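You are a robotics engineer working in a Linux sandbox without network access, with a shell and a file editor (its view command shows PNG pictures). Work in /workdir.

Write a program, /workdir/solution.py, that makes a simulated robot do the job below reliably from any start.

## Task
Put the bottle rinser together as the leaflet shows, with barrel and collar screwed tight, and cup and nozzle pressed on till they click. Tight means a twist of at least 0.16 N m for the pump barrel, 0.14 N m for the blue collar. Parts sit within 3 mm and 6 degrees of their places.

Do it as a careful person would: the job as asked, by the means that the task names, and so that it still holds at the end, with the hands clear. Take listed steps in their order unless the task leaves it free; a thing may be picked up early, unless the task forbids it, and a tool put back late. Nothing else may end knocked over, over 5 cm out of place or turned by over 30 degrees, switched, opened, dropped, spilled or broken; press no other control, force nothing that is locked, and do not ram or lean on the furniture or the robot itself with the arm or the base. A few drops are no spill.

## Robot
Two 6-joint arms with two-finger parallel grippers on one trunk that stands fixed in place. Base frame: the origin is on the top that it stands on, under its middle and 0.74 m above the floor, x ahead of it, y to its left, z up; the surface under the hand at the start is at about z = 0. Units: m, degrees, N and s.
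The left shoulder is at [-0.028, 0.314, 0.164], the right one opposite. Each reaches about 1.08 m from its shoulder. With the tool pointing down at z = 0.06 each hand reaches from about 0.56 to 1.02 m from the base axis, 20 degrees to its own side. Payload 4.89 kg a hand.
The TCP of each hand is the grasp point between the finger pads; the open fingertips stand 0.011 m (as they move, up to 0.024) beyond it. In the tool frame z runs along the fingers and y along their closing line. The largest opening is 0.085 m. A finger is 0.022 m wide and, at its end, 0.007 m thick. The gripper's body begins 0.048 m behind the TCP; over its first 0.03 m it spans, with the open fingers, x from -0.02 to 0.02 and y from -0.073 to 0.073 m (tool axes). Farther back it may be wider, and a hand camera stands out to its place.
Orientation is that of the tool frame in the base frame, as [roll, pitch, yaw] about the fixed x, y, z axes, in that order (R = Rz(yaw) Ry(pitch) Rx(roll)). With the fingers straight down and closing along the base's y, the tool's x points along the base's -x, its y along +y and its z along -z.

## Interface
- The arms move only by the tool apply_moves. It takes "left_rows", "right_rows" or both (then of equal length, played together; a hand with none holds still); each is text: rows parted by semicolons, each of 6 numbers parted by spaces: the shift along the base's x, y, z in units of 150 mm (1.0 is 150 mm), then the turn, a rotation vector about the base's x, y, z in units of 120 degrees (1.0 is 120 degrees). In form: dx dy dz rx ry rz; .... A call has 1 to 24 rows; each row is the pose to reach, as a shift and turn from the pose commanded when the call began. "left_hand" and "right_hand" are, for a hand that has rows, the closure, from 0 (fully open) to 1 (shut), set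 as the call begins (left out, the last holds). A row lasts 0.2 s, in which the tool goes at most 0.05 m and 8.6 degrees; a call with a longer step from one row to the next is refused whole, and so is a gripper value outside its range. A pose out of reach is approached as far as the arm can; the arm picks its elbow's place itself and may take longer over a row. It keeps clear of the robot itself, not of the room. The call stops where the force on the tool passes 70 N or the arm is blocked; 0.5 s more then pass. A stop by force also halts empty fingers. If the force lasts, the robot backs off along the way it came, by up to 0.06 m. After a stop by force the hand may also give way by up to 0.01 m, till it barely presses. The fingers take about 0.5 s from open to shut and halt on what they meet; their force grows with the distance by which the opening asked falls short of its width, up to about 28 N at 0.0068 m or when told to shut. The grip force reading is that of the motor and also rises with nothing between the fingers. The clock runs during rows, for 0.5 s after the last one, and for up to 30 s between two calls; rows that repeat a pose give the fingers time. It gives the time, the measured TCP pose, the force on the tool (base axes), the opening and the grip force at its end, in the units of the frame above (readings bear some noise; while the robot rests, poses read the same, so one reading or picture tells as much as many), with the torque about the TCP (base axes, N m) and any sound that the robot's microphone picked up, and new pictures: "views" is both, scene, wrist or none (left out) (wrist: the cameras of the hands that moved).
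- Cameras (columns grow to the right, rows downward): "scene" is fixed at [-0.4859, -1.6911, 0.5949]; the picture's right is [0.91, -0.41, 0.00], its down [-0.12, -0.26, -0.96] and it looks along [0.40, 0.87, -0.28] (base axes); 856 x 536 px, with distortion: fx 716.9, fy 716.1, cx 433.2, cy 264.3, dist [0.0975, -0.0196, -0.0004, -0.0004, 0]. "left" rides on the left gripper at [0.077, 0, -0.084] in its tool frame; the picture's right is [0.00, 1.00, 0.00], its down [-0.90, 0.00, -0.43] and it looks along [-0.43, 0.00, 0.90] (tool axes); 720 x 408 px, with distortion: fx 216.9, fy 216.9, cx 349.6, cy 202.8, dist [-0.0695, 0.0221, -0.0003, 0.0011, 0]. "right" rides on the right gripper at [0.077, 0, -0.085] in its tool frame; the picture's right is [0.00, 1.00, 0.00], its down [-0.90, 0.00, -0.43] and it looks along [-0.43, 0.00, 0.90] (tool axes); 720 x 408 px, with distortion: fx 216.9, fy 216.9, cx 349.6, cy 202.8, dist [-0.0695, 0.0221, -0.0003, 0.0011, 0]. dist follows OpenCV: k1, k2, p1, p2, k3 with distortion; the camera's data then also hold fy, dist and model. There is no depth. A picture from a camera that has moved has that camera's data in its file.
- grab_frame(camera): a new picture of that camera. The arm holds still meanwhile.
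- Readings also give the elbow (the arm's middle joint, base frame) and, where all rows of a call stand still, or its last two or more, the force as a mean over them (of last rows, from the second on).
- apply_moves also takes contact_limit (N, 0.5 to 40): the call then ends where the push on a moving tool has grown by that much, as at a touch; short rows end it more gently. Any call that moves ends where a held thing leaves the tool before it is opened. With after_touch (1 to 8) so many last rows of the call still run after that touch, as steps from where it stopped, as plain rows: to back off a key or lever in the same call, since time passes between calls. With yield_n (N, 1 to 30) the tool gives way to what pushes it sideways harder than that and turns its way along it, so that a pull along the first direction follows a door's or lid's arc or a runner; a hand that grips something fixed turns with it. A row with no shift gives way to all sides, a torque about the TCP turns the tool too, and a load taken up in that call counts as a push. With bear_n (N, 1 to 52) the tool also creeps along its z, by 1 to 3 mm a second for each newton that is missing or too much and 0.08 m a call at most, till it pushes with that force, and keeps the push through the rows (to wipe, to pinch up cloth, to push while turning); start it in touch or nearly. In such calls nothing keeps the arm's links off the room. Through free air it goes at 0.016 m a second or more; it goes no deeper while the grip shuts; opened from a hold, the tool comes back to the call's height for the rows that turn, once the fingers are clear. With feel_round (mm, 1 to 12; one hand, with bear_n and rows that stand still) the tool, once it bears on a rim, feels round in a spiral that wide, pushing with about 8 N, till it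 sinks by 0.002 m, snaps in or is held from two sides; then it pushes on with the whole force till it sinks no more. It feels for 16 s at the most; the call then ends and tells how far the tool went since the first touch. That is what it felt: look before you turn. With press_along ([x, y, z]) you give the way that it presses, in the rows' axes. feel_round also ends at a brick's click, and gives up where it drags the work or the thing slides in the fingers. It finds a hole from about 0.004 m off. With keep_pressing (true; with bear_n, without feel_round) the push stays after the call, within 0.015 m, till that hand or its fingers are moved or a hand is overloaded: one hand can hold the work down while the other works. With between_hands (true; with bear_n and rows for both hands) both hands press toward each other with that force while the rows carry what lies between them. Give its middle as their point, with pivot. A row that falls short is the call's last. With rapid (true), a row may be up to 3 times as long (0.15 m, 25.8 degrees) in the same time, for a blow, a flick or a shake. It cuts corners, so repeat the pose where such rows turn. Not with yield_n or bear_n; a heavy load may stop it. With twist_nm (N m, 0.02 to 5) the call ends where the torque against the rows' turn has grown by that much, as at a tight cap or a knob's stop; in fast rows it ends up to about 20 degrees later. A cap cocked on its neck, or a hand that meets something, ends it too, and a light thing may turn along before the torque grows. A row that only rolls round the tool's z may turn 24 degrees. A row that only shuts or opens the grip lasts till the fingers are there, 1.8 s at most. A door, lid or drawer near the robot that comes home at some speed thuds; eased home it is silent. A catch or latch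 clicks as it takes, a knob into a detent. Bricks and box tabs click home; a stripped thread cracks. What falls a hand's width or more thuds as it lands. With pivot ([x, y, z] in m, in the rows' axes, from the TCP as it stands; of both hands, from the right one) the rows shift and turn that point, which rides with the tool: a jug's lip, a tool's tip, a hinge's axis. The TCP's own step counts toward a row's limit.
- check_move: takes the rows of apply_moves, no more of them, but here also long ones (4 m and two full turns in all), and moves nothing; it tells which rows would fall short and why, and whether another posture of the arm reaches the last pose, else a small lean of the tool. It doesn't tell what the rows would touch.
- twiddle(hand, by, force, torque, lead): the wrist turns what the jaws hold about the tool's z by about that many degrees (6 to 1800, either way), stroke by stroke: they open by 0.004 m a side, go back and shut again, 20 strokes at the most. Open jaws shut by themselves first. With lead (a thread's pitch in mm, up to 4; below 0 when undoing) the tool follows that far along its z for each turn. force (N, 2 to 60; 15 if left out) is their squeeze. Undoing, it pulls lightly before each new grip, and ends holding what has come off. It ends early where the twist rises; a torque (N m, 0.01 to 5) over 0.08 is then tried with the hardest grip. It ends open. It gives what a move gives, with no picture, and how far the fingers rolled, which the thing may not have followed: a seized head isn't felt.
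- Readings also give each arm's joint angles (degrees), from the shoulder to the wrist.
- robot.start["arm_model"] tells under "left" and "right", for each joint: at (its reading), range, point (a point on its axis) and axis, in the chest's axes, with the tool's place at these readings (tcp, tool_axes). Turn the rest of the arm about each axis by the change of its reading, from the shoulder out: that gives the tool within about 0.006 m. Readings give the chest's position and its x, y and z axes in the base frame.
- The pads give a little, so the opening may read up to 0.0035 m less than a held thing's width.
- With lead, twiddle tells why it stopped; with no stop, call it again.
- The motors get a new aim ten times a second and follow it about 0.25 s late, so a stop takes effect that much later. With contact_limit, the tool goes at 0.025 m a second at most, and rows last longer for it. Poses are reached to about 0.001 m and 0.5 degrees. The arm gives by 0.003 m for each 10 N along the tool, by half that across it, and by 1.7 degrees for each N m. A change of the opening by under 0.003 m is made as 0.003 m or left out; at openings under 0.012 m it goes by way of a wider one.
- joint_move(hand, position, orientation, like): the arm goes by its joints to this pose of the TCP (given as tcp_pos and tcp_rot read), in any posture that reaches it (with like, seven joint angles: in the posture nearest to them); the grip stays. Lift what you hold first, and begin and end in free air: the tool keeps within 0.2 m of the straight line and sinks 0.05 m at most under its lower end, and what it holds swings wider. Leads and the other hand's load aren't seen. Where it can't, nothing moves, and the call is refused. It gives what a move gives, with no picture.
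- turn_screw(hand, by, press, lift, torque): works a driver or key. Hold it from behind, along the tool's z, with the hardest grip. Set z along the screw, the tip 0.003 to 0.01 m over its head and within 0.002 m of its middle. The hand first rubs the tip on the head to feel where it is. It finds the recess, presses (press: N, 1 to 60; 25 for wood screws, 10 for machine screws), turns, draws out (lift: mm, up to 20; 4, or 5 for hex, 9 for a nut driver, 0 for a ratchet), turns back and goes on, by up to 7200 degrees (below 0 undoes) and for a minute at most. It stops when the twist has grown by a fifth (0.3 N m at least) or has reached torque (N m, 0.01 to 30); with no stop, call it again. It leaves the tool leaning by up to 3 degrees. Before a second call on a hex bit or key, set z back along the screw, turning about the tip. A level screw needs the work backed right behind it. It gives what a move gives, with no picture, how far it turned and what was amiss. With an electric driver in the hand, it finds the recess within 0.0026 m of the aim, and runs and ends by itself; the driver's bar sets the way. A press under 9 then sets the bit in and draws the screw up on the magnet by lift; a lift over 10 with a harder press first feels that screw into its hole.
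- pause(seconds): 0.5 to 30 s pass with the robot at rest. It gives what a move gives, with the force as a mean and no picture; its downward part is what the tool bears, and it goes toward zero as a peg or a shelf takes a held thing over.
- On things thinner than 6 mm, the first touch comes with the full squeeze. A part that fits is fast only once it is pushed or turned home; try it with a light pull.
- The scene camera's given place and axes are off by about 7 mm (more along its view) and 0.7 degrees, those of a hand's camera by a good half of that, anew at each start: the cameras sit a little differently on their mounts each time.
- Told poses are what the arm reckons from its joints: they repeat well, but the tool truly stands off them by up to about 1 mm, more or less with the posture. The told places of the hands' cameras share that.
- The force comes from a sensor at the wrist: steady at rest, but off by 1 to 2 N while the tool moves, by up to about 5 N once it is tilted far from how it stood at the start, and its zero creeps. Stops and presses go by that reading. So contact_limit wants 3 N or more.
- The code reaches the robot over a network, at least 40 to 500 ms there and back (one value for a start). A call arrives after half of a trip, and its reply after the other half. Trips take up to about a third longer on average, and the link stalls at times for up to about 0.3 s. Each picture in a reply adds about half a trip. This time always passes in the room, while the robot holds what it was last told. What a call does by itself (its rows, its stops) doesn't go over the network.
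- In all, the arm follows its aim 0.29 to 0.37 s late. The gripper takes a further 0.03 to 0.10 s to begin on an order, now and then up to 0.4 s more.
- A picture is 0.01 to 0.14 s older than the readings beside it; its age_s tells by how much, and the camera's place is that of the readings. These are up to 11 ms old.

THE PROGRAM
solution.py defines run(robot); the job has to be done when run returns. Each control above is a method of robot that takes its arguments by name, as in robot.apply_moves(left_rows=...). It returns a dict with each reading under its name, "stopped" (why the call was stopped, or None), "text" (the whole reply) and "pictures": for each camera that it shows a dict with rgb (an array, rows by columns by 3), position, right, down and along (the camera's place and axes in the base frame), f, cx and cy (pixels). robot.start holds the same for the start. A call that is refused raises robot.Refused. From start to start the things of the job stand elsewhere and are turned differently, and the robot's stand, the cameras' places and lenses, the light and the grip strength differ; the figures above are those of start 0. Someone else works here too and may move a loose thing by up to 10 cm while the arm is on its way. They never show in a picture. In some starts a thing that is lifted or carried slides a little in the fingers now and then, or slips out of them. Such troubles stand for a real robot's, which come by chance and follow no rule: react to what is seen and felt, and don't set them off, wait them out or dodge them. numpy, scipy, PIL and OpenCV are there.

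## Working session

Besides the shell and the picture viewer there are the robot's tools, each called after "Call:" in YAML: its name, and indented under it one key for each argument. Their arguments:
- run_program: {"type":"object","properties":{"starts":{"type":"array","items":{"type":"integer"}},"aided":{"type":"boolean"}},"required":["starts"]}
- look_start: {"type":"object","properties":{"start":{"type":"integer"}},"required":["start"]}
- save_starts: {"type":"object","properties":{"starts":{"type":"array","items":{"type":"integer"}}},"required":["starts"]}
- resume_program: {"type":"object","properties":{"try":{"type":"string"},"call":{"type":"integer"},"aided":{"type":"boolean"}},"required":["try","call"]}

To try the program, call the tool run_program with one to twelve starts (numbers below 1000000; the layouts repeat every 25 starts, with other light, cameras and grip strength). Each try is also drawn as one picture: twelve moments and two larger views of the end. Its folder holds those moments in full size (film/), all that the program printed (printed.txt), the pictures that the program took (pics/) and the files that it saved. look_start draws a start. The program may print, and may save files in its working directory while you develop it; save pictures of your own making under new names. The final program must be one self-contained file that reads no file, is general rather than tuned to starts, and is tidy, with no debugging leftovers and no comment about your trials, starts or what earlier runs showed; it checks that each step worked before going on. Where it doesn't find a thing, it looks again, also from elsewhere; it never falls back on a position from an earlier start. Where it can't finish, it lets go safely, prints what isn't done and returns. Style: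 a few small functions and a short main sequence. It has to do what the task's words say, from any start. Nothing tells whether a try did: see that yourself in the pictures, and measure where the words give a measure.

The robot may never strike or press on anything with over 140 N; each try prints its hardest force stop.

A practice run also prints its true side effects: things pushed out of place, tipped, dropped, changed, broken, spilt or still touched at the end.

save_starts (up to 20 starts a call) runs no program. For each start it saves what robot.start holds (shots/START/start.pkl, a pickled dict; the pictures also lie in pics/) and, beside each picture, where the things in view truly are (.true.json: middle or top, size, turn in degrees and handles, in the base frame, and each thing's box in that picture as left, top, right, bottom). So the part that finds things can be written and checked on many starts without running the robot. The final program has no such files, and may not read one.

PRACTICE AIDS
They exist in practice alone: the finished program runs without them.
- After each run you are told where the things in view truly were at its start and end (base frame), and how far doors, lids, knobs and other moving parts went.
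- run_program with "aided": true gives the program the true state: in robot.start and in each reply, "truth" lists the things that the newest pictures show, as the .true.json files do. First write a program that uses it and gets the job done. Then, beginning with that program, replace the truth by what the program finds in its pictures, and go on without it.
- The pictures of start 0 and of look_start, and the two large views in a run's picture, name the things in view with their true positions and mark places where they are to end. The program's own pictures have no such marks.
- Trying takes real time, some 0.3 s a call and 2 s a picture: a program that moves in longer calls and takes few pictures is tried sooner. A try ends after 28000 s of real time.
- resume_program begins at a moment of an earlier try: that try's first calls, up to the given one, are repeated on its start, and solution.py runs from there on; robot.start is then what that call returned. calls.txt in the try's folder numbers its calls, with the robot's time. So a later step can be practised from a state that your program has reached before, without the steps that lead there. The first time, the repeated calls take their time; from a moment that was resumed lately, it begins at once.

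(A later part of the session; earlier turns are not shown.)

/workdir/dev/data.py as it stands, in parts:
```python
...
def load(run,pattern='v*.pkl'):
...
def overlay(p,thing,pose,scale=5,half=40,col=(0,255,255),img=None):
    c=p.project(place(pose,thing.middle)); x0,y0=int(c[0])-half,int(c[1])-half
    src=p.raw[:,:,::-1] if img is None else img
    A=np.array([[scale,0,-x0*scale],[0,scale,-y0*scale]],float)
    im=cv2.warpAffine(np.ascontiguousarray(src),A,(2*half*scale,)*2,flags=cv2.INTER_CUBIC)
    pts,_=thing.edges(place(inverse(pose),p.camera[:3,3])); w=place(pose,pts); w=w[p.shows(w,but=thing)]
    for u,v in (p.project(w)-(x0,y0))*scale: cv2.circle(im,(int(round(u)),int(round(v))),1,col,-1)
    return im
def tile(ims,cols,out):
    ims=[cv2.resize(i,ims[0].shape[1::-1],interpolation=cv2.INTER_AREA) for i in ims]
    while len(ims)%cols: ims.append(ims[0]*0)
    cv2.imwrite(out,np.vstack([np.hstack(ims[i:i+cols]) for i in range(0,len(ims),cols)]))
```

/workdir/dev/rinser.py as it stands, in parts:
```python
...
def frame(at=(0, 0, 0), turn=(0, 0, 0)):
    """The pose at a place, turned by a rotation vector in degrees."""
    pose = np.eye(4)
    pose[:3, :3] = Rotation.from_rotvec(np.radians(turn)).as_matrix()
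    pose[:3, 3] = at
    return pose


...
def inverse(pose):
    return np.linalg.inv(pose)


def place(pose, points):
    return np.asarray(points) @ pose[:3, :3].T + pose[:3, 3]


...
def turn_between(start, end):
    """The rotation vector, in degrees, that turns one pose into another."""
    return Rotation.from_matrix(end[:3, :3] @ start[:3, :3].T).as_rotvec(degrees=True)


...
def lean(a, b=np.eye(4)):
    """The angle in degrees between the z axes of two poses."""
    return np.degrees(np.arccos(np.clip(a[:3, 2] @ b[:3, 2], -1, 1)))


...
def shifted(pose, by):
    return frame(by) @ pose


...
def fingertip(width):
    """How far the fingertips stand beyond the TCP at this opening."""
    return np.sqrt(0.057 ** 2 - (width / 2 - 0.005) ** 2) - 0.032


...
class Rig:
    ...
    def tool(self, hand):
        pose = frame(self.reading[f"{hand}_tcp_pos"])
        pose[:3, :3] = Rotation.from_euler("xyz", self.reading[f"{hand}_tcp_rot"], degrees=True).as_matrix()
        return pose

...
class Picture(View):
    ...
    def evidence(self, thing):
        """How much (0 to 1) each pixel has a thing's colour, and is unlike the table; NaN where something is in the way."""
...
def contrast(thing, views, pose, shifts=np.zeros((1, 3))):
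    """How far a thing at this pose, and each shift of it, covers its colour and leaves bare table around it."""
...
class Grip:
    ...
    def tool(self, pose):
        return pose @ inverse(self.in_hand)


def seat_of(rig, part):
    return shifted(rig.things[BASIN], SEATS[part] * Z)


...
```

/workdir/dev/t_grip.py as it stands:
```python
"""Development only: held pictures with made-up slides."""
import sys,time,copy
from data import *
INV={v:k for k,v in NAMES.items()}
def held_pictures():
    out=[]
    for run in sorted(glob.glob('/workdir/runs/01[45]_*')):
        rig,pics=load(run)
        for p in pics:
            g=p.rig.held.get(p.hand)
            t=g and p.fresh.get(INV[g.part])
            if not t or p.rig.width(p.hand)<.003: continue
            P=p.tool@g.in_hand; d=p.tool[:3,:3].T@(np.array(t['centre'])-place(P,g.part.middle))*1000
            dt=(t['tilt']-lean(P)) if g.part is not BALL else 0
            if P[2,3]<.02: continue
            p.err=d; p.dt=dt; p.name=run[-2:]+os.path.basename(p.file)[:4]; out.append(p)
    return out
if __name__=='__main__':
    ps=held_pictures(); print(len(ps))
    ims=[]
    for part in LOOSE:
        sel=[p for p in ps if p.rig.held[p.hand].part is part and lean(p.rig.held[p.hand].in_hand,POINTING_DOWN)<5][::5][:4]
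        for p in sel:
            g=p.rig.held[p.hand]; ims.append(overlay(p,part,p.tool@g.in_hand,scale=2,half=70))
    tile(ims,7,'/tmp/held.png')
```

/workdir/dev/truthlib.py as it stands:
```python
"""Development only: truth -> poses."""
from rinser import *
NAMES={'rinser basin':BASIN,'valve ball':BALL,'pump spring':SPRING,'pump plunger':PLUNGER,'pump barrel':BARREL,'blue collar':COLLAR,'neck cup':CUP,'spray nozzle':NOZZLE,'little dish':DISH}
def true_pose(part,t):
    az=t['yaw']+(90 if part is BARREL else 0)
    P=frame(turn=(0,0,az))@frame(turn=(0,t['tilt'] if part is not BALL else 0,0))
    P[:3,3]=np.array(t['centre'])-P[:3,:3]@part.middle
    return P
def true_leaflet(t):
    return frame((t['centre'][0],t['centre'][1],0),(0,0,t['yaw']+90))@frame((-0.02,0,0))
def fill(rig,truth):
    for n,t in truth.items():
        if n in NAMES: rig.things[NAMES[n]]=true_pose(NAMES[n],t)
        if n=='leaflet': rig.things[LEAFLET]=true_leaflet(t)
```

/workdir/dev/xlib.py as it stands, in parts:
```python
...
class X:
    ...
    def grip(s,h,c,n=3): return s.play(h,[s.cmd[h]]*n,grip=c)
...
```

View /tmp/held.png

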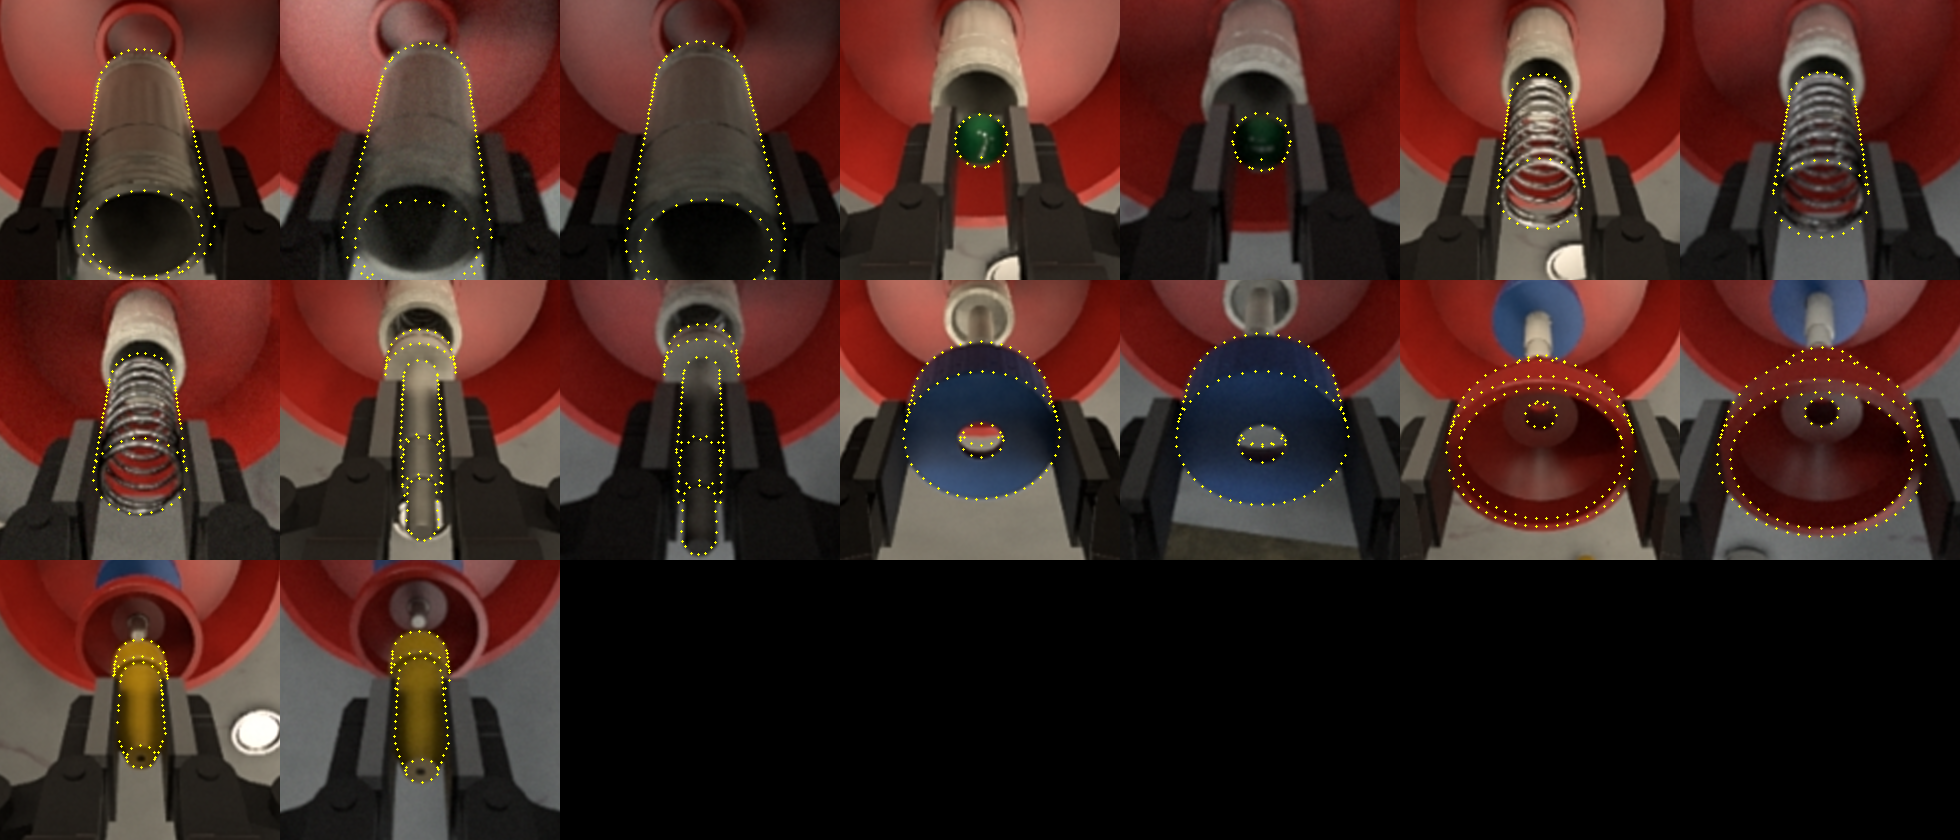

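```bash
cd /workdir/dev && export OMP_NUM_THREADS=1 && cat > t_grip2.py <<'EOF'
import sys,time
from t_grip import *
from dataclasses import replace
def estimate(rig,picture,grip,bonus):
    pads, down = (fingertip(grip.width) - 0.012) * Z, -picture.tool[2, :3] * (1, 0, 1)
    plumb = lean(grip.in_hand, POINTING_DOWN) < 5 or grip.part is BALL
    turns, spread = ([0], (0.0004, 0.002, 0.4)) if plumb else (range(-48, 49, 12), (0.002, 0.002, 4))
    fits=[]
    for turn, drop in product(turns, np.arange(0,0.017,0.004)):
        def slid(values):
            return frame(pads + drop * down + (values[0], 0, values[1]), (turn + values[2]) * Y) @ shifted(grip.in_hand, -pads)
        values, matched = fit(grip.part, [picture], lambda v, _: inverse(rig.mounts[grip.hand]) @ slid(v), spread,(4,3,2,1.5))
        fits.append((matched + bonus * (turn==0 and drop==0), slid(values),turn,drop))
    return fits
ps=held_pictures()
mode=sys.argv[1]
for part in LOOSE:
  for p in ps:
    g=p.rig.held[p.hand]
    if g.part is not part: continue
    plumb=lean(g.in_hand,POINTING_DOWN)<5
    if plumb!=(mode=='v'): continue
    pads, down = (fingertip(g.width) - 0.012) * Z, -p.tool[2, :3] * (1, 0, 1)
    out=[]
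    for turn,drop in ([(0,0),(0,.003),(0,.006),(0,.011)] if plumb else [(0,0),(10,.003),(-18,.006),(35,.01)]):
        S=frame(pads+drop*down,turn*Y)@frame(-pads)
        g2=replace(g,in_hand=inverse(S)@g.in_hand)
        if plumb or not turn or True:
            fits=estimate(p.rig,p,g2,0)
        b=max(fits,key=lambda f:f[0]); z=[f for f in fits if f[2]==0 and f[3]==0][0]
        e=(place(b[1],part.middle)-place(g.in_hand,part.middle))*1000-p.err
        out.append(f"{b[0]:.2f}/{z[0]:.2f} e={e[0]:4.1f},{e[2]:4.1f},{turn_between(g.in_hand,b[1])[1]:3.0f}")
    print(part.name[:4],p.name,p.err.round(0).astype(int),f'{p.dt:.0f}',' | '.join(out),flush=True)
EOF
python t_grip2.py v > /tmp/gv.txt & python t_grip2.py s > /tmp/gs.txt; wait; cat /tmp/gv.txt | awk '{$1=$1};1' | sed 's/e= */e=/g; s/, */,/g'
```

```text
barr 51v097 [-1 0 0] -0 0.51/0.51 e=0.2,-0.2,-0 | 0.54/0.54 e=0.4,-0.5,-0 | 0.53/0.44 e=0.3,-0.5,-0 | 0.54/0.33 e=0.4,-0.6,-0
barr 54v042 [ 0 -1 0] -0 0.61/0.61 e=-0.2,0.1,-0 | 0.62/0.62 e=-0.1,-0.2,-0 | 0.63/0.46 e=-0.2,-0.1,-0 | 0.63/0.37 e=-0.1,-0.2,-0
barr 55v040 [0 0 0] -0 0.65/0.65 e=-0.1,-0.8,-0 | 0.66/0.66 e=-0.1,-0.8,-0 | 0.69/0.42 e=-0.2,-0.5,-0 | 0.66/0.33 e=-0.1,-0.8,-0
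barr 64v047 [0 0 1] -0 0.63/0.63 e=0.1,0.2,0 | 0.62/0.54 e=0.0,0.2,0 | 0.63/0.38 e=0.0,0.3,0 | 0.63/0.40 e=0.1,0.2,0
barr 57v105 [1 0 0] -0 0.78/0.78 e=-0.7,-0.2,-0 | 0.77/0.75 e=-0.7,-0.1,-0 | 0.76/0.59 e=-0.6,-0.4,-0 | 0.75/0.43 e=-0.7,-0.2,-0
barr 58v045 [0 0 5] -0 0.52/0.39 e=0.0,-0.2,-0 | 0.53/0.31 e=0.0,-0.1,-0 | 0.53/0.34 e=0.1,-0.4,-0 | 0.53/0.40 e=0.1,-0.2,-0
barr 58v046 [0 0 5] 1 0.52/0.46 e=-0.2,-0.1,-0 | 0.53/0.33 e=-0.2,-0.0,-0 | 0.52/0.34 e=-0.1,-0.3,-0 | 0.51/0.41 e=-0.2,-0.1,-0
barr 58v047 [0 0 3] -0 0.57/0.55 e=-0.1,0.1,-0 | 0.56/0.36 e=0.1,-0.6,-0 | 0.55/0.43 e=0.0,-0.5,-0 | 0.56/0.44 e=0.1,-0.7,-0
barr 59v041 [0 1 0] -0 0.64/0.64 e=-0.2,-0.4,-0 | 0.65/0.64 e=-0.3,-0.3,0 | 0.65/0.50 e=-0.2,-0.4,-0 | 0.65/0.37 e=-0.3,-0.3,0
barr 61v038 [0 0 0] -0 0.61/0.61 e=-0.3,-0.2,0 | 0.63/0.63 e=-0.3,-0.5,-0 | 0.63/0.43 e=-0.3,-0.3,-0 | 0.63/0.36 e=-0.4,-0.1,0
barr 61v039 [ 1 0 -1] -0 0.58/0.58 e=-0.8,0.0,0 | 0.58/0.58 e=-0.7,-0.1,0 | 0.58/0.42 e=-0.7,-0.1,0 | 0.58/0.41 e=-0.7,-0.1,0
barr 63v032 [ 0 0 -1] -0 0.59/0.59 e=0.1,-0.1,-0 | 0.62/0.60 e=0.1,-0.0,-0 | 0.60/0.48 e=0.2,-0.2,-0 | 0.60/0.38 e=0.2,-0.3,-0
barr 65v039 [1 0 0] -0 0.50/0.50 e=-1.0,0.1,0 | 0.52/0.52 e=-1.0,-0.2,0 | 0.50/0.40 e=-1.0,-0.1,0 | 0.52/0.26 e=-1.0,-0.2,-0
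barr 66v032 [0 1 0] -0 0.58/0.58 e=-0.1,0.0,-0 | 0.61/0.61 e=0.1,-0.4,-0 | 0.59/0.47 e=-0.0,-0.2,-0 | 0.61/0.40 e=0.1,-0.4,-0
barr 66v033 [0 0 0] -0 0.62/0.62 e=-0.1,-0.5,-0 | 0.60/0.60 e=0.0,-0.8,0 | 0.62/0.48 e=-0.0,-0.6,-0 | 0.64/0.38 e=-0.1,-0.5,-0
ball 51v102 [1 0 0] 0 0.67/0.67 e=-0.6,-0.2,0 | 0.72/0.46 e=-0.6,0.0,0 | 0.67/0.47 e=-0.5,-0.7,0 | 0.69/0.13 e=-0.6,0.0,0
ball 54v047 [-1 -1 -1] 0 0.61/0.61 e=0.6,1.0,-0 | 0.57/0.57 e=0.7,-0.5,0 | 0.56/0.33 e=0.5,1.5,-0 | 0.57/0.13 e=0.6,-0.5,0
ball 55v045 [-1 0 -1] 0 0.55/0.38 e=0.8,8.6,-0 | 0.58/0.30 e=0.8,10.1,-0 | 0.58/0.36 e=0.8,10.2,-0 | 0.46/0.25 e=0.7,0.9,-0
ball 64v056 [-1 0 -3] 0 0.50/0.36 e=1.1,8.1,0 | 0.50/0.45 e=1.0,8.1,0 | 0.53/0.53 e=1.0,0.0,-0 | 0.50/0.08 e=1.0,8.1,0
ball 57v109 [-1 0 0] 0 0.55/0.43 e=0.7,11.5,0 | 0.56/0.42 e=0.7,9.1,-0 | 0.61/0.37 e=0.7,9.4,0 | 0.43/0.10 e=0.6,-0.1,0
ball 59v045 [0 0 0] 0 0.33/0.33 e=-0.1,0.2,-0 | 0.32/0.30 e=-0.2,0.2,-0 | 0.33/0.25 e=-0.2,0.4,-0 | 0.34/0.10 e=-0.2,0.3,0
ball 61v043 [0 0 0] 0 0.53/0.53 e=-0.4,-0.2,0 | 0.68/0.30 e=-0.4,0.5,-0 | 0.60/0.30 e=-0.4,0.6,-0 | 0.56/0.08 e=-0.4,0.5,-0
ball 63v036 [0 0 0] 0 0.55/0.55 e=-0.5,0.6,-0 | 0.61/0.61 e=-0.4,-0.1,-0 | 0.55/0.30 e=-0.6,0.7,-0 | 0.55/0.18 e=-0.5,0.6,-0
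ball 65v043 [0 0 0] 0 0.58/0.58 e=0.1,0.6,0 | 0.58/0.58 e=0.1,0.7,0 | 0.60/0.39 e=0.0,0.8,0 | 0.61/0.07 e=0.2,0.3,-0
ball 66v037 [1 0 0] 0 0.52/0.49 e=-1.2,12.9,0 | 0.49/0.44 e=-1.3,5.8,0 | 0.54/0.43 e=-1.3,6.2,0 | 0.49/0.12 e=-1.3,5.8,0
spri 51v107 [0 0 0] 1 0.44/0.32 e=0.1,13.6,0 | 0.48/0.32 e=0.0,13.8,0 | 0.42/0.34 e=0.2,13.1,0 | 0.32/0.25 e=-0.4,-3.7,-0
spri 54v052 [-1 0 -1] -0 0.45/0.45 e=0.4,16.4,-0 | 0.48/0.37 e=0.2,1.7,-0 | 0.47/0.37 e=0.2,1.8,-0 | 0.48/0.27 e=0.3,1.7,-0
spri 55v050 [0 0 0] -0 0.57/0.57 e=0.3,0.2,0 | 0.56/0.38 e=0.2,0.3,0 | 0.56/0.46 e=0.2,0.5,-0 | 0.56/0.38 e=0.2,0.3,0
spri 64v061 [-1 0 0] -0 0.43/0.38 e=0.7,12.8,0 | 0.42/0.40 e=0.6,13.0,0 | 0.39/0.37 e=0.4,-2.7,-0 | 0.38/0.24 e=0.5,-2.9,-0
spri 57v114 [ 0 0 -1] -0 0.43/0.42 e=-0.2,15.4,-0 | 0.42/0.34 e=-0.4,1.8,-0 | 0.43/0.37 e=-0.5,1.9,-0 | 0.42/0.22 e=-0.4,1.8,-0
spri 59v050 [1 0 0] -0 0.27/0.24 e=-0.9,12.4,0 | 0.30/0.30 e=-0.9,-3.0,0 | 0.32/0.32 e=-0.7,-3.6,0 | 0.32/0.15 e=-0.7,-3.8,0
spri 59v052 [ 1 0 -2] 2 0.63/0.62 e=-1.1,4.1,-0 | 0.64/0.58 e=-1.1,4.2,-0 | 0.60/0.38 e=-1.1,4.0,-0 | 0.65/0.41 e=-1.1,4.2,-0
spri 59v055 [1 0 3] -0 0.38/0.38 e=-0.5,-1.9,0 | 0.38/0.35 e=-0.5,-1.2,-0 | 0.38/0.25 e=-0.6,-0.9,-0 | 0.38/0.30 e=-0.5,-1.2,-0
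spri 61v048 [ 0 -1 -1] -0 0.46/0.34 e=-0.0,16.3,-0 | 0.45/0.32 e=0.1,15.7,-0 | 0.35/0.30 e=-0.0,-1.3,-0 | 0.32/0.23 e=-0.3,1.1,-0
spri 63v041 [ 0 1 -1] -0 0.48/0.34 e=0.2,13.0,0 | 0.47/0.34 e=0.1,13.2,0 | 0.44/0.30 e=0.2,12.7,0 | 0.34/0.29 e=-0.2,-0.5,-0
spri 65v048 [-1 -1 -1] -0 0.45/0.39 e=0.8,12.1,0 | 0.45/0.43 e=0.7,12.3,0 | 0.47/0.46 e=0.9,11.3,0 | 0.45/0.32 e=0.8,-4.6,-0
spri 66v042 [0 0 2] -0 0.33/0.33 e=-0.2,-3.6,0 | 0.33/0.33 e=-0.1,-4.3,0 | 0.35/0.32 e=-0.2,-4.1,0 | 0.34/0.15 e=-0.1,-4.2,0
plun 51v112 [1 0 0] -0 0.65/0.65 e=-0.6,-0.2,0 | 0.65/0.65 e=-0.4,-0.4,0 | 0.64/0.50 e=-0.5,-0.3,0 | 0.65/0.38 e=-0.5,-0.4,0
plun 54v057 [0 0 0] -0 0.61/0.61 e=-0.2,0.3,0 | 0.61/0.61 e=-0.1,0.1,0 | 0.62/0.41 e=-0.1,0.2,0 | 0.62/0.39 e=-0.1,0.1,0
plun 55v055 [ 0 -1 0] -0 0.63/0.63 e=0.0,-0.6,-0 | 0.62/0.54 e=-0.0,-0.5,-0 | 0.63/0.41 e=-0.1,-0.3,-0 | 0.63/0.35 e=-0.0,-0.5,-0
plun 64v066 [-1 0 0] -0 0.51/0.51 e=1.1,-0.7,0 | 0.52/0.51 e=1.1,-0.5,0 | 0.53/0.42 e=1.2,-1.1,0 | 0.52/0.37 e=1.3,-1.2,0
plun 57v119 [0 0 1] -0 0.55/0.55 e=-0.1,-0.7,0 | 0.55/0.55 e=0.0,-1.0,0 | 0.56/0.43 e=-0.0,-0.8,0 | 0.54/0.32 e=0.0,-1.0,0
plun 59v060 [-1 0 0] -0 0.57/0.57 e=1.0,-0.8,0 | 0.55/0.54 e=0.9,-0.7,0 | 0.56/0.35 e=1.0,-0.9,0 | 0.56/0.35 e=0.9,-0.7,0
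plun 61v053 [0 0 0] -0 0.50/0.50 e=-0.1,-0.7,0 | 0.52/0.49 e=-0.1,-0.6,0 | 0.52/0.41 e=-0.0,-0.9,0 | 0.51/0.35 e=-0.1,-0.6,0
plun 63v046 [0 0 0] -0 0.50/0.50 e=0.2,-0.2,0 | 0.52/0.51 e=0.2,-0.1,0 | 0.49/0.41 e=0.2,-0.4,0 | 0.52/0.32 e=0.1,-0.1,0
plun 65v053 [-1 -1 0] -0 0.60/0.60 e=0.9,-0.5,0 | 0.59/0.59 e=1.0,-1.0,0 | 0.61/0.47 e=0.8,0.0,-0 | 0.61/0.41 e=0.8,-0.3,0
plun 66v047 [1 1 0] -0 0.45/0.45 e=-0.6,0.5,0 | 0.44/0.44 e=-0.5,0.1,0 | 0.47/0.36 e=-0.7,0.7,0 | 0.46/0.30 e=-0.6,0.6,0
coll 51v117 [0 0 0] -0 0.63/0.63 e=0.1,0.6,0 | 0.66/0.62 e=0.0,0.7,0 | 0.64/0.60 e=-0.0,0.8,0 | 0.64/0.18 e=0.0,0.7,0
coll 54v062 [ 1 -1 0] -0 0.66/0.66 e=-0.9,0.0,0 | 0.65/0.64 e=-1.0,0.1,0 | 0.66/0.66 e=-0.7,-0.7,0 | 0.66/0.11 e=-1.0,0.1,0
coll 55v060 [ 0 0 -1] -0 0.71/0.71 e=-0.3,0.7,0 | 0.72/0.72 e=-0.2,0.6,0 | 0.73/0.22 e=-0.2,0.6,0 | 0.72/0.11 e=-0.3,0.6,0
coll 64v071 [0 0 0] -0 0.66/0.66 e=-0.1,0.6,0 | 0.72/0.72 e=-0.0,0.4,0 | 0.68/0.64 e=-0.0,0.4,0 | 0.69/0.14 e=-0.0,0.4,0
coll 57v123 [0 0 1] -0 0.65/0.65 e=-0.3,-0.4,0 | 0.66/0.63 e=-0.3,-0.3,0 | 0.65/0.63 e=-0.4,-0.3,0 | 0.65/0.15 e=-0.2,-0.5,0
coll 59v064 [0 0 0] -0 0.63/0.62 e=-0.4,0.1,-0 | 0.63/0.63 e=-0.2,-0.1,0 | 0.64/0.41 e=-0.2,-0.1,0 | 0.65/0.10 e=-0.2,-0.1,0
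coll 61v057 [0 0 0] 1 0.60/0.60 e=-0.3,0.3,0 | 0.60/0.60 e=-0.4,0.5,-0 | 0.61/0.39 e=-0.2,0.1,0 | 0.64/0.15 e=-0.2,0.1,0
coll 63v050 [ 0 -1 0] -0 0.66/0.65 e=-0.4,0.4,0 | 0.66/0.64 e=-0.3,0.3,0 | 0.68/0.68 e=-0.1,0.0,0 | 0.67/0.16 e=-0.4,0.5,0
coll 65v057 [1 1 0] -0 0.62/0.60 e=-1.5,1.0,-0 | 0.64/0.64 e=-1.4,0.7,0 | 0.64/0.56 e=-1.5,0.9,-0 | 0.63/0.11 e=-1.5,0.8,0
coll 66v051 [0 0 0] -0 0.71/0.71 e=-0.2,0.9,0 | 0.72/0.72 e=-0.2,0.7,0 | 0.75/0.75 e=-0.0,0.4,0 | 0.74/0.14 e=-0.4,1.1,0
cup 51v122 [ 0 0 -2] -0 0.67/0.67 e=0.4,0.3,0 | 0.70/0.66 e=0.4,0.4,-0 | 0.66/0.34 e=0.4,0.3,0 | 0.68/0.17 e=0.4,0.4,-0
cup 54v067 [ 0 0 -1] -0 0.70/0.70 e=0.8,0.7,-0 | 0.70/0.70 e=0.9,0.6,0 | 0.70/0.14 e=0.9,0.7,-0 | 0.69/0.17 e=0.8,0.8,-0
cup 55v065 [ 0 -1 0] 0 0.64/0.63 e=0.2,0.5,-0 | 0.64/0.27 e=0.3,0.4,0 | 0.66/0.22 e=0.4,0.3,0 | 0.63/0.17 e=0.3,0.4,0
cup 64v076 [0 0 0] -0 0.63/0.63 e=0.3,0.5,0 | 0.62/0.28 e=0.3,0.6,0 | 0.63/0.15 e=0.4,0.5,0 | 0.61/0.15 e=0.3,0.6,0
cup 57v127 [ 0 -1 0] -0 0.73/0.72 e=-0.1,0.6,0 | 0.74/0.34 e=-0.0,0.5,0 | 0.72/0.19 e=-0.0,0.5,0 | 0.73/0.18 e=-0.0,0.5,0
cup 59v068 [0 0 0] -0 0.75/0.75 e=0.4,-0.2,0 | 0.76/0.76 e=0.4,-0.3,0 | 0.77/0.15 e=0.4,-0.2,0 | 0.76/0.18 e=0.4,-0.3,0
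cup 61v061 [0 0 0] -0 0.71/0.71 e=-0.2,-0.1,0 | 0.71/0.71 e=-0.1,-0.2,0 | 0.72/0.10 e=-0.2,0.0,0 | 0.71/0.12 e=-0.2,-0.0,0
cup 63v054 [0 0 0] -0 0.62/0.61 e=-0.3,-0.3,-0 | 0.60/0.58 e=-0.2,-0.5,0 | 0.59/0.18 e=-0.2,-0.4,-0 | 0.61/0.15 e=-0.2,-0.4,0
cup 65v061 [0 0 0] -0 0.75/0.75 e=-0.1,0.4,0 | 0.73/0.72 e=-0.1,0.4,0 | 0.74/0.17 e=-0.1,0.4,0 | 0.73/0.21 e=-0.1,0.4,0
cup 66v055 [1 0 0] -0 0.69/0.69 e=-0.4,0.8,-0 | 0.69/0.69 e=-0.3,0.4,-0 | 0.69/0.23 e=-0.4,0.7,-0 | 0.69/0.18 e=-0.4,0.9,-0
nozz 51v127 [0 0 0] -0 0.71/0.71 e=-0.3,-0.6,-0 | 0.70/0.70 e=-0.3,-0.5,-0 | 0.70/0.41 e=-0.4,-0.4,-0 | 0.71/0.27 e=-0.3,-0.5,-0
nozz 54v072 [-1 -1 0] -0 0.60/0.59 e=0.8,-0.1,-0 | 0.60/0.60 e=1.0,-0.9,-0 | 0.60/0.28 e=1.0,-0.7,-0 | 0.59/0.24 e=1.1,-0.9,-0
nozz 55v070 [-1 0 0] -0 0.70/0.70 e=0.6,-0.4,0 | 0.70/0.70 e=0.6,-0.7,-0 | 0.70/0.29 e=0.6,-0.6,-0 | 0.70/0.30 e=0.5,-0.4,0
nozz 64v081 [-1 0 1] -0 0.60/0.60 e=0.7,-1.1,-0 | 0.59/0.58 e=0.7,-1.0,-0 | 0.60/0.32 e=0.8,-1.3,-0 | 0.59/0.26 e=0.7,-1.0,-0
nozz 57v131 [0 0 0] -0 0.62/0.62 e=-0.2,-0.3,0 | 0.65/0.65 e=-0.1,-0.6,0 | 0.62/0.58 e=-0.1,-0.5,0 | 0.65/0.23 e=-0.0,-0.6,0
nozz 59v072 [0 0 0] -0 0.54/0.54 e=-0.2,-0.2,-0 | 0.55/0.55 e=-0.1,-0.4,-0 | 0.55/0.28 e=-0.2,-0.3,-0 | 0.53/0.30 e=-0.1,-0.4,-0
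nozz 61v065 [0 0 0] -0 0.63/0.63 e=-0.2,-0.3,0 | 0.68/0.68 e=-0.0,-0.7,0 | 0.67/0.32 e=-0.1,-0.5,0 | 0.68/0.20 e=-0.0,-0.6,0
nozz 63v058 [ 1 0 -1] -0 0.63/0.63 e=-0.6,0.3,0 | 0.65/0.64 e=-0.7,0.3,0 | 0.64/0.28 e=-0.5,0.1,0 | 0.65/0.26 e=-0.7,0.4,0
nozz 65v065 [ 1 -1 0] -0 0.76/0.76 e=-0.9,0.4,0 | 0.74/0.74 e=-0.8,0.0,0 | 0.77/0.40 e=-0.8,0.1,0 | 0.75/0.30 e=-0.8,0.0,0
nozz 66v059 [ 1 -1 0] -0 0.61/0.61 e=-0.6,-0.1,0 | 0.70/0.60 e=-0.8,0.9,0 | 0.59/0.34 e=-0.6,-0.2,0 | 0.71/0.35 e=-0.8,0.9,0
```

```bash
cat /tmp/gs.txt | awk '{$1=$1};1' | sed 's/e= */e=/g; s/, */,/g'
```

```text
barr 51v034 [0 0 0] -0 0.52/0.52 e=-0.8,1.2,-0 | 0.41/0.37 e=-0.1,-0.3,1 | 0.56/0.15 e=-1.4,1.3,-2 | 0.51/0.17 e=-1.1,2.1,-1
barr 51v093 [0 0 1] -0 0.65/0.65 e=-0.2,-1.3,-1 | 0.68/0.51 e=-0.2,-1.3,-1 | 0.64/0.39 e=-0.3,-1.3,1 | 0.57/0.18 e=4.8,0.9,-25
barr 54v038 [-1 0 2] -0 0.75/0.73 e=-0.2,-0.4,-0 | 0.75/0.53 e=-0.0,-0.6,-0 | 0.74/0.35 e=0.2,-0.7,-0 | 0.76/0.08 e=-0.2,-0.5,-0
barr 55v031 [0 1 0] -0 0.68/0.67 e=-1.4,2.4,1 | 0.67/0.46 e=-1.0,1.4,0 | 0.69/0.31 e=-1.3,2.0,2 | 0.68/0.29 e=-1.0,1.6,0
barr 55v036 [0 0 1] -0 0.62/0.62 e=-0.3,0.7,0 | 0.61/0.41 e=-0.4,0.8,1 | 0.65/0.43 e=0.2,2.5,-3 | 0.60/0.22 e=-0.4,0.8,1
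barr 60v031 [-10 0 -10] 180 0.31/0.27 e=10.2,9.9,6 | 0.29/0.29 e=8.7,7.5,7 | 0.37/0.23 e=3.5,6.2,-4 | 0.42/0.20 e=-0.0,4.9,-2
barr 62v031 [0 1 0] 180 0.68/0.66 e=-0.7,-0.1,3 | 0.72/0.40 e=0.2,-0.4,1 | 0.69/0.38 e=-0.7,-0.0,2 | 0.62/0.17 e=-1.9,0.1,6
barr 64v043 [-2 0 0] -0 0.79/0.79 e=0.4,-0.7,-0 | 0.77/0.46 e=0.0,-0.3,-1 | 0.75/0.33 e=0.2,-0.5,-1 | 0.80/0.09 e=0.5,-0.9,-0
barr 56v032 [-1 0 0] 180 0.69/0.69 e=0.4,0.3,1 | 0.70/0.33 e=0.7,-0.2,0 | 0.69/0.41 e=0.6,-0.0,1 | 0.71/0.19 e=0.1,0.7,2
barr 57v098 [0 0 0] 0 0.63/0.63 e=-0.3,-0.2,-1 | 0.62/0.38 e=-0.2,-0.3,-1 | 0.63/0.16 e=-0.3,-0.2,-1 | 0.63/0.29 e=-0.2,-0.4,-1
barr 57v102 [0 0 1] -0 0.83/0.83 e=-0.0,-0.7,-0 | 0.84/0.55 e=0.2,-0.9,-0 | 0.82/0.33 e=-0.0,-0.7,-0 | 0.83/0.08 e=0.1,-0.8,-0
barr 58v028 [ 0 0 -1] -1 0.49/0.44 e=-6.9,14.8,14 | 0.50/0.49 e=0.0,-0.0,-3 | 0.46/0.33 e=0.3,-0.4,-2 | 0.48/0.27 e=0.2,-0.4,-3
barr 58v032 [-16 1 19] 40 0.41/0.11 e=5.5,-11.0,-46 | 0.41/0.12 e=7.4,-11.7,-61 | 0.31/0.15 e=16.0,-12.4,-35 | 0.41/0.30 e=11.7,-14.1,-55
barr 58v033 [-10 0 11] 22 0.43/0.27 e=-0.1,-4.3,-35 | 0.40/0.19 e=2.4,-7.6,-43 | 0.33/0.13 e=4.2,-5.0,-18 | 0.31/0.28 e=2.7,-13.2,-35
barr 58v042 [0 1 1] 2 0.60/0.55 e=-0.3,0.7,2 | 0.60/0.21 e=-0.1,0.5,2 | 0.59/0.29 e=-0.4,0.8,1 | 0.58/0.10 e=-0.1,0.6,2
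barr 59v034 [1 0 0] -2 0.59/0.59 e=-0.6,0.6,-0 | 0.60/0.57 e=-0.6,0.6,-0 | 0.59/0.22 e=-0.7,1.1,-2 | 0.61/0.20 e=-0.6,0.8,-0
barr 59v038 [1 0 2] -0 0.65/0.65 e=-1.1,-0.3,-1 | 0.67/0.19 e=-1.1,-0.2,-1 | 0.69/0.28 e=-1.6,0.3,-1 | 0.67/0.12 e=-1.6,0.2,-1
barr 61v035 [-1 0 1] 0 0.77/0.74 e=0.2,-0.4,-1 | 0.77/0.22 e=0.4,-0.6,-0 | 0.77/0.24 e=0.4,-0.5,-0 | 0.75/0.05 e=0.5,-0.5,-0
barr 63v029 [-1 1 -1] -0 0.60/0.60 e=-0.5,1.5,-1 | 0.68/0.36 e=1.2,0.8,1 | 0.64/0.18 e=2.0,-0.4,1 | 0.68/0.09 e=1.1,0.9,1
barr 65v032 [ 1 -1 1] -0 0.52/0.52 e=-0.2,-0.6,0 | 0.53/0.53 e=-0.3,-0.3,-2 | 0.53/0.32 e=-0.3,-0.4,-1 | 0.52/0.33 e=-0.2,-0.6,0
barr 65v036 [0 1 1] -0 0.63/0.61 e=-2.4,2.2,-1 | 0.62/0.22 e=-1.4,1.4,-1 | 0.61/0.26 e=-1.0,1.1,-1 | 0.66/0.10 e=-1.2,1.2,-1
barr 66v029 [0 0 1] -0 0.50/0.50 e=-1.0,-0.2,-1 | 0.47/0.32 e=-1.2,0.1,-1 | 0.48/0.27 e=-2.1,1.1,-1 | 0.47/0.14 e=-1.4,0.3,-1
spri 59v051 [-2 0 -1] 9 0.53/0.43 e=-16.5,11.1,-48 | 0.47/0.30 e=-0.1,15.2,-10 | 0.59/0.13 e=-6.8,9.7,-33 | 0.59/0.51 e=-11.9,-6.0,-37
plun 57v028 [ 0 1 -1] -0 0.50/0.50 e=-0.1,0.6,0 | 0.53/0.38 e=1.6,-1.2,1 | 0.45/0.29 e=1.4,1.3,-6 | 0.55/0.22 e=1.1,-0.7,1
coll 54v030 [0 0 0] 0 0.71/0.71 e=0.4,0.3,2 | 0.77/0.71 e=0.7,0.1,3 | 0.76/0.63 e=0.8,0.4,6 | 0.74/0.39 e=1.5,-2.1,-4
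coll 53v028 [ 0 1 -1] -0 0.92/0.92 e=-0.7,0.9,0 | 0.92/0.53 e=-0.7,0.9,0 | 0.92/0.35 e=-0.6,0.8,0 | 0.27/0.18 e=4.2,5.7,-35
nozz 51v026 [1 0 5] 17 0.70/0.40 e=-1.9,-0.3,23 | 0.59/0.32 e=4.2,-6.8,35 | 0.60/0.44 e=4.0,-6.7,35 | 0.53/0.24 e=3.3,-8.1,13
nozz 54v026 [ 0 0 -1] -0 0.54/0.47 e=-2.4,3.3,-1 | 0.54/0.35 e=-2.7,3.7,-1 | 0.55/0.34 e=-1.5,2.3,-2 | 0.55/0.22 e=-1.3,1.9,-1
nozz 55v026 [-1 0 0] -0 0.75/0.75 e=-1.4,2.5,-1 | 0.78/0.40 e=-0.2,0.9,0 | 0.76/0.43 e=-0.4,1.2,-0 | 0.78/0.30 e=0.9,-0.6,1
nozz 60v026 [-1 0 0] 1 0.68/0.68 e=0.7,-0.6,-0 | 0.68/0.43 e=0.4,-0.2,-0 | 0.71/0.46 e=1.2,-1.2,-0 | 0.69/0.29 e=1.6,-1.8,0
nozz 62v026 [ 0 0 -1] 1 0.69/0.69 e=-0.2,0.9,1 | 0.71/0.26 e=-0.1,0.6,-5 | 0.73/0.49 e=-0.2,0.8,-3 | 0.73/0.41 e=0.0,0.4,-6
nozz 64v038 [ 1 1 -1] 1 0.79/0.65 e=-0.3,0.5,-7 | 0.79/0.28 e=-0.3,0.5,-5 | 0.77/0.60 e=-0.4,0.6,-4 | 0.83/0.34 e=-0.2,0.3,-6
nozz 52v024 [ 1 0 -1] 1 0.89/0.89 e=-0.6,1.0,-1 | 0.87/0.43 e=-0.6,1.0,-0 | 0.87/0.43 e=-0.7,1.1,1 | 0.89/0.36 e=-0.6,1.0,0
nozz 53v025 [ 1 0 -1] -0 0.80/0.76 e=-0.4,0.2,-5 | 0.81/0.33 e=-0.3,0.2,-5 | 0.82/0.57 e=-0.6,0.3,-3 | 0.81/0.37 e=-0.2,0.0,-6
nozz 56v025 [ 0 1 -1] -0 0.63/0.61 e=-3.4,1.6,-7 | 0.61/0.58 e=-0.6,0.9,2 | 0.60/0.39 e=-1.0,1.3,4 | 0.61/0.47 e=-0.8,1.1,2
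nozz 56v028 [1 0 0] -0 0.80/0.75 e=-0.3,-0.5,-5 | 0.79/0.35 e=-0.2,-0.6,-5 | 0.79/0.52 e=-0.2,-0.6,-4 | 0.77/0.22 e=0.0,-0.8,-6
nozz 57v025 [0 0 0] -0 0.71/0.71 e=0.1,-1.4,-0 | 0.69/0.46 e=-0.0,-1.2,-0 | 0.73/0.47 e=0.7,-2.1,0 | 0.71/0.32 e=1.0,-2.5,0
nozz 58v024 [ 1 -1 1] 1 0.77/0.75 e=-0.1,0.4,-7 | 0.80/0.33 e=-0.2,0.4,-5 | 0.76/0.29 e=-0.3,0.5,-4 | 0.76/0.35 e=-0.0,0.2,-6
nozz 59v030 [0 0 0] 1 0.66/0.66 e=-2.0,1.2,-1 | 0.68/0.54 e=-0.7,-0.6,-0 | 0.67/0.34 e=-1.0,-0.3,-0 | 0.66/0.26 e=0.7,-2.4,1
nozz 61v025 [ 2 0 -1] -6 0.77/0.74 e=-1.1,0.4,9 | 0.78/0.76 e=-0.7,-0.1,2 | 0.79/0.63 e=-0.8,0.0,5 | 0.78/0.44 e=-0.8,-0.0,1
nozz 61v028 [-1 0 0] 1 0.61/0.61 e=0.5,-0.4,0 | 0.63/0.41 e=1.5,-1.7,1 | 0.60/0.48 e=0.9,-0.8,0 | 0.61/0.26 e=1.2,-1.2,1
nozz 63v025 [-1 0 0] -0 0.60/0.60 e=0.8,-0.6,0 | 0.59/0.37 e=3.2,-0.9,5 | 0.60/0.41 e=3.1,-0.5,6 | 0.60/0.25 e=1.9,-2.1,1
nozz 65v025 [ 1 2 -1] -0 0.54/0.54 e=-1.1,1.2,2 | 0.54/0.54 e=-1.4,1.5,3 | 0.56/0.51 e=0.1,-0.0,8 | 0.57/0.32 e=-0.7,0.8,10
nozz 65v028 [ 0 -1 1] -0 0.64/0.64 e=0.0,-1.2,0 | 0.64/0.38 e=-0.2,-0.9,0 | 0.65/0.37 e=0.4,-1.8,1 | 0.67/0.24 e=0.8,-2.3,1
nozz 66v025 [1 2 1] 1 0.58/0.55 e=-1.5,-1.0,6 | 0.55/0.26 e=-2.2,-0.3,1 | 0.56/0.42 e=-1.9,-0.7,5 | 0.57/0.27 e=-1.4,-1.2,7
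nozz 67v025 [0 0 0] -1 0.47/0.44 e=-6.0,3.5,-9 | 0.53/0.49 e=3.2,-4.3,-16 | 0.55/0.42 e=3.2,-4.3,-15 | 0.53/0.28 e=3.6,-4.6,-16
```

```bash
cd /workdir/dev && export OMP_NUM_THREADS=1 && grep -h lowered ../runs/01[45]_*/log.txt | awk '{k=$2" "$3; a[k]=a[k]" "$4} END{for(k in a) print k":"a[k]}' | sort; cat > t_seat.py <<'EOF'
import sys,time,copy
from data import *
INV={v:k for k,v in NAMES.items()}
def height_seen(rig,part,p):
    fits=[]
    for rise in np.arange(0,0.013,0.004):
        pose=shifted(seat_of(rig,part),rise*Z)
        v,m=fit(part,[p],lambda v,_:inverse(p.camera)@shifted(pose,v),(0.001,0.001,0.002),(3,2,1.5))
        fits.append((m,rise+v[2],np.hypot(*v[:2])))
    return max(fits)
res={}; ims=[]
for run in sorted(glob.glob('/workdir/runs/01[45]_*')):
    rig,pics=load(run); n=0
    for p in pics:
        r=p.rig
        if len(r.fitted)>n and not r.held:
            n=len(r.fitted); part=r.fitted[-1]
            m,z,xy=height_seen(r,part,p)
            t=p.fresh.get(INV[part]); c=contrast(part,[(p,p.evidence(part))],seat_of(r,part))[0]
            res.setdefault(part.name+'+',[]).append(f"{m:.2f}/{z*1000:.1f}/{c:.2f}")
            if run[-2:] in('59','61'): ims.append(overlay(p,part,seat_of(r,part),scale=2,half=70))
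            if n<7:
                nx=LOOSE[n]; r.things.pop(nx,None); m,z,xy=height_seen(r,nx,p); c=contrast(nx,[(p,p.evidence(nx))],seat_of(r,nx))[0]
                res.setdefault(nx.name+'-',[]).append(f"{m:.2f}/{c:.2f}")
for k in sorted(res): print(k,' '.join(res[k]))
tile(ims,7,'/tmp/seat.png')
EOF
python t_seat.py
```

```text
ball False: 0.1 -0.1 -0.4 0.7 0.2 0.6 -0.1 0.2 0.8 -0.1
barrel True: 0.2 0.3 0.2 2.0 2.1 4.8 4.7 4.3 4.1 -0.3 0.1 -0.4 0.5 -0.0
collar True: 0.6 0.4 1.8 0.3 0.6 0.3 0.2 0.1 0.4 0.4
cup False: -2.6
cup True: -0.6 -0.9 -0.4 -0.1 -0.3 -0.5 -0.5 -0.4 -0.1
nozzle True: 7.2 1.7 7.7 2.0 8.0 2.0 7.7 2.1 8.1 3.3 -1.0 7.5 3.5 -1.4 7.0 3.3 1.7 7.0 3.0 0.3 7.5 3.1 -0.2 6.0 3.0 0.5
plunger True: -0.0 0.2 -0.1 0.2 0.1 0.0 15.2 0.1 0.2 0.2 0.3
spring False: 0.9 0.6 0.2 -0.3 -0.7 -0.2 0.6 0.4 0.4 0.5
ball+ 0.00/12.0/-1.00 0.00/12.0/-1.00 0.00/12.0/-1.00 0.00/12.0/-1.00 0.00/12.0/-1.00 0.40/11.0/-1.00 0.00/12.0/-1.00 0.00/12.0/-1.00 0.20/10.3/-1.00 0.00/12.0/-1.00
ball- 0.00/-1.00 0.00/-1.00 0.00/-1.00 0.00/-1.00 0.00/-1.00 0.00/-1.00 0.00/-1.00 0.00/-1.00 0.00/-1.00 0.00/-1.00
barrel+ 0.94/1.1/-1.00 0.87/0.6/-1.00 0.95/1.8/-1.00 0.93/1.6/-1.00 0.96/1.6/-1.00 0.79/3.7/-1.00 0.83/-0.4/-1.00 0.86/0.4/-1.00 0.89/1.8/-1.00 0.95/-0.3/-1.00
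collar+ 0.92/1.4/-1.00 0.93/-0.2/-1.00 0.95/1.2/-1.00 0.94/3.6/-1.00 0.92/1.3/-1.00 0.91/1.5/-1.00 0.93/2.5/-1.00 0.92/3.7/-1.00 0.85/2.2/-1.00 0.88/4.1/-1.00
collar- 0.25/-1.00 0.25/-1.00 0.32/-1.00 0.27/-1.00 0.23/-1.00 0.19/-1.00 0.15/-1.00 0.21/-1.00 0.22/-1.00 0.25/-1.00
cup+ 0.76/0.6/-1.00 0.92/-0.3/-1.00 0.88/1.4/-0.71 0.84/2.1/-0.73 0.77/0.8/-1.00 0.86/0.4/-0.84 0.77/0.6/-1.00 0.89/1.2/-0.29 0.70/1.4/-1.00 0.81/0.8/-0.85
cup- 0.09/-0.18 0.11/-0.16 0.15/-0.14 0.10/-0.16 0.09/-0.16 0.10/-0.16 0.10/-0.14 0.08/-0.13 0.13/-0.18 0.11/-0.16
nozzle+ 0.82/1.5/-1.00 0.78/5.0/-1.00 0.84/3.3/-1.00 0.75/6.5/-1.00 0.81/6.4/-1.00 0.81/3.3/-1.00 0.72/1.5/-1.00 0.75/3.3/-1.00 0.79/6.9/-1.00 0.77/3.6/-1.00
nozzle- 0.21/-1.00 0.28/-1.00 0.22/-1.00 0.16/-1.00 0.17/-1.00 0.19/-1.00 0.17/-1.00 0.13/-0.73 0.24/-1.00 0.18/-1.00
plunger+ 0.66/2.3/-1.00 0.69/2.9/-1.00 0.81/2.3/-1.00 0.79/6.2/-1.00 0.75/2.8/-1.00 0.69/5.9/-1.00 0.65/3.4/-1.00 0.71/0.8/-1.00 0.75/1.2/-1.00 0.72/2.9/-1.00
plunger- 0.34/-1.00 0.29/-1.00 0.32/-1.00 0.33/-1.00 0.30/-1.00 0.28/-1.00 0.21/-1.00 0.25/-1.00 0.33/-1.00 0.34/-1.00
spring+ 0.36/-1.3/-1.00 0.38/12.3/-1.00 0.64/3.3/-1.00 0.47/3.4/-1.00 0.35/-1.1/-1.00 0.45/12.7/-1.00 0.55/14.7/-1.00 0.69/15.8/-1.00 0.48/12.0/-1.00 0.41/12.3/-1.00
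spring- 0.65/-1.00 0.48/-1.00 0.53/-1.00 0.52/-1.00 0.44/-1.00 0.61/-1.00 0.42/-1.00 0.66/-1.00 0.67/-1.00 0.64/-1.00
```

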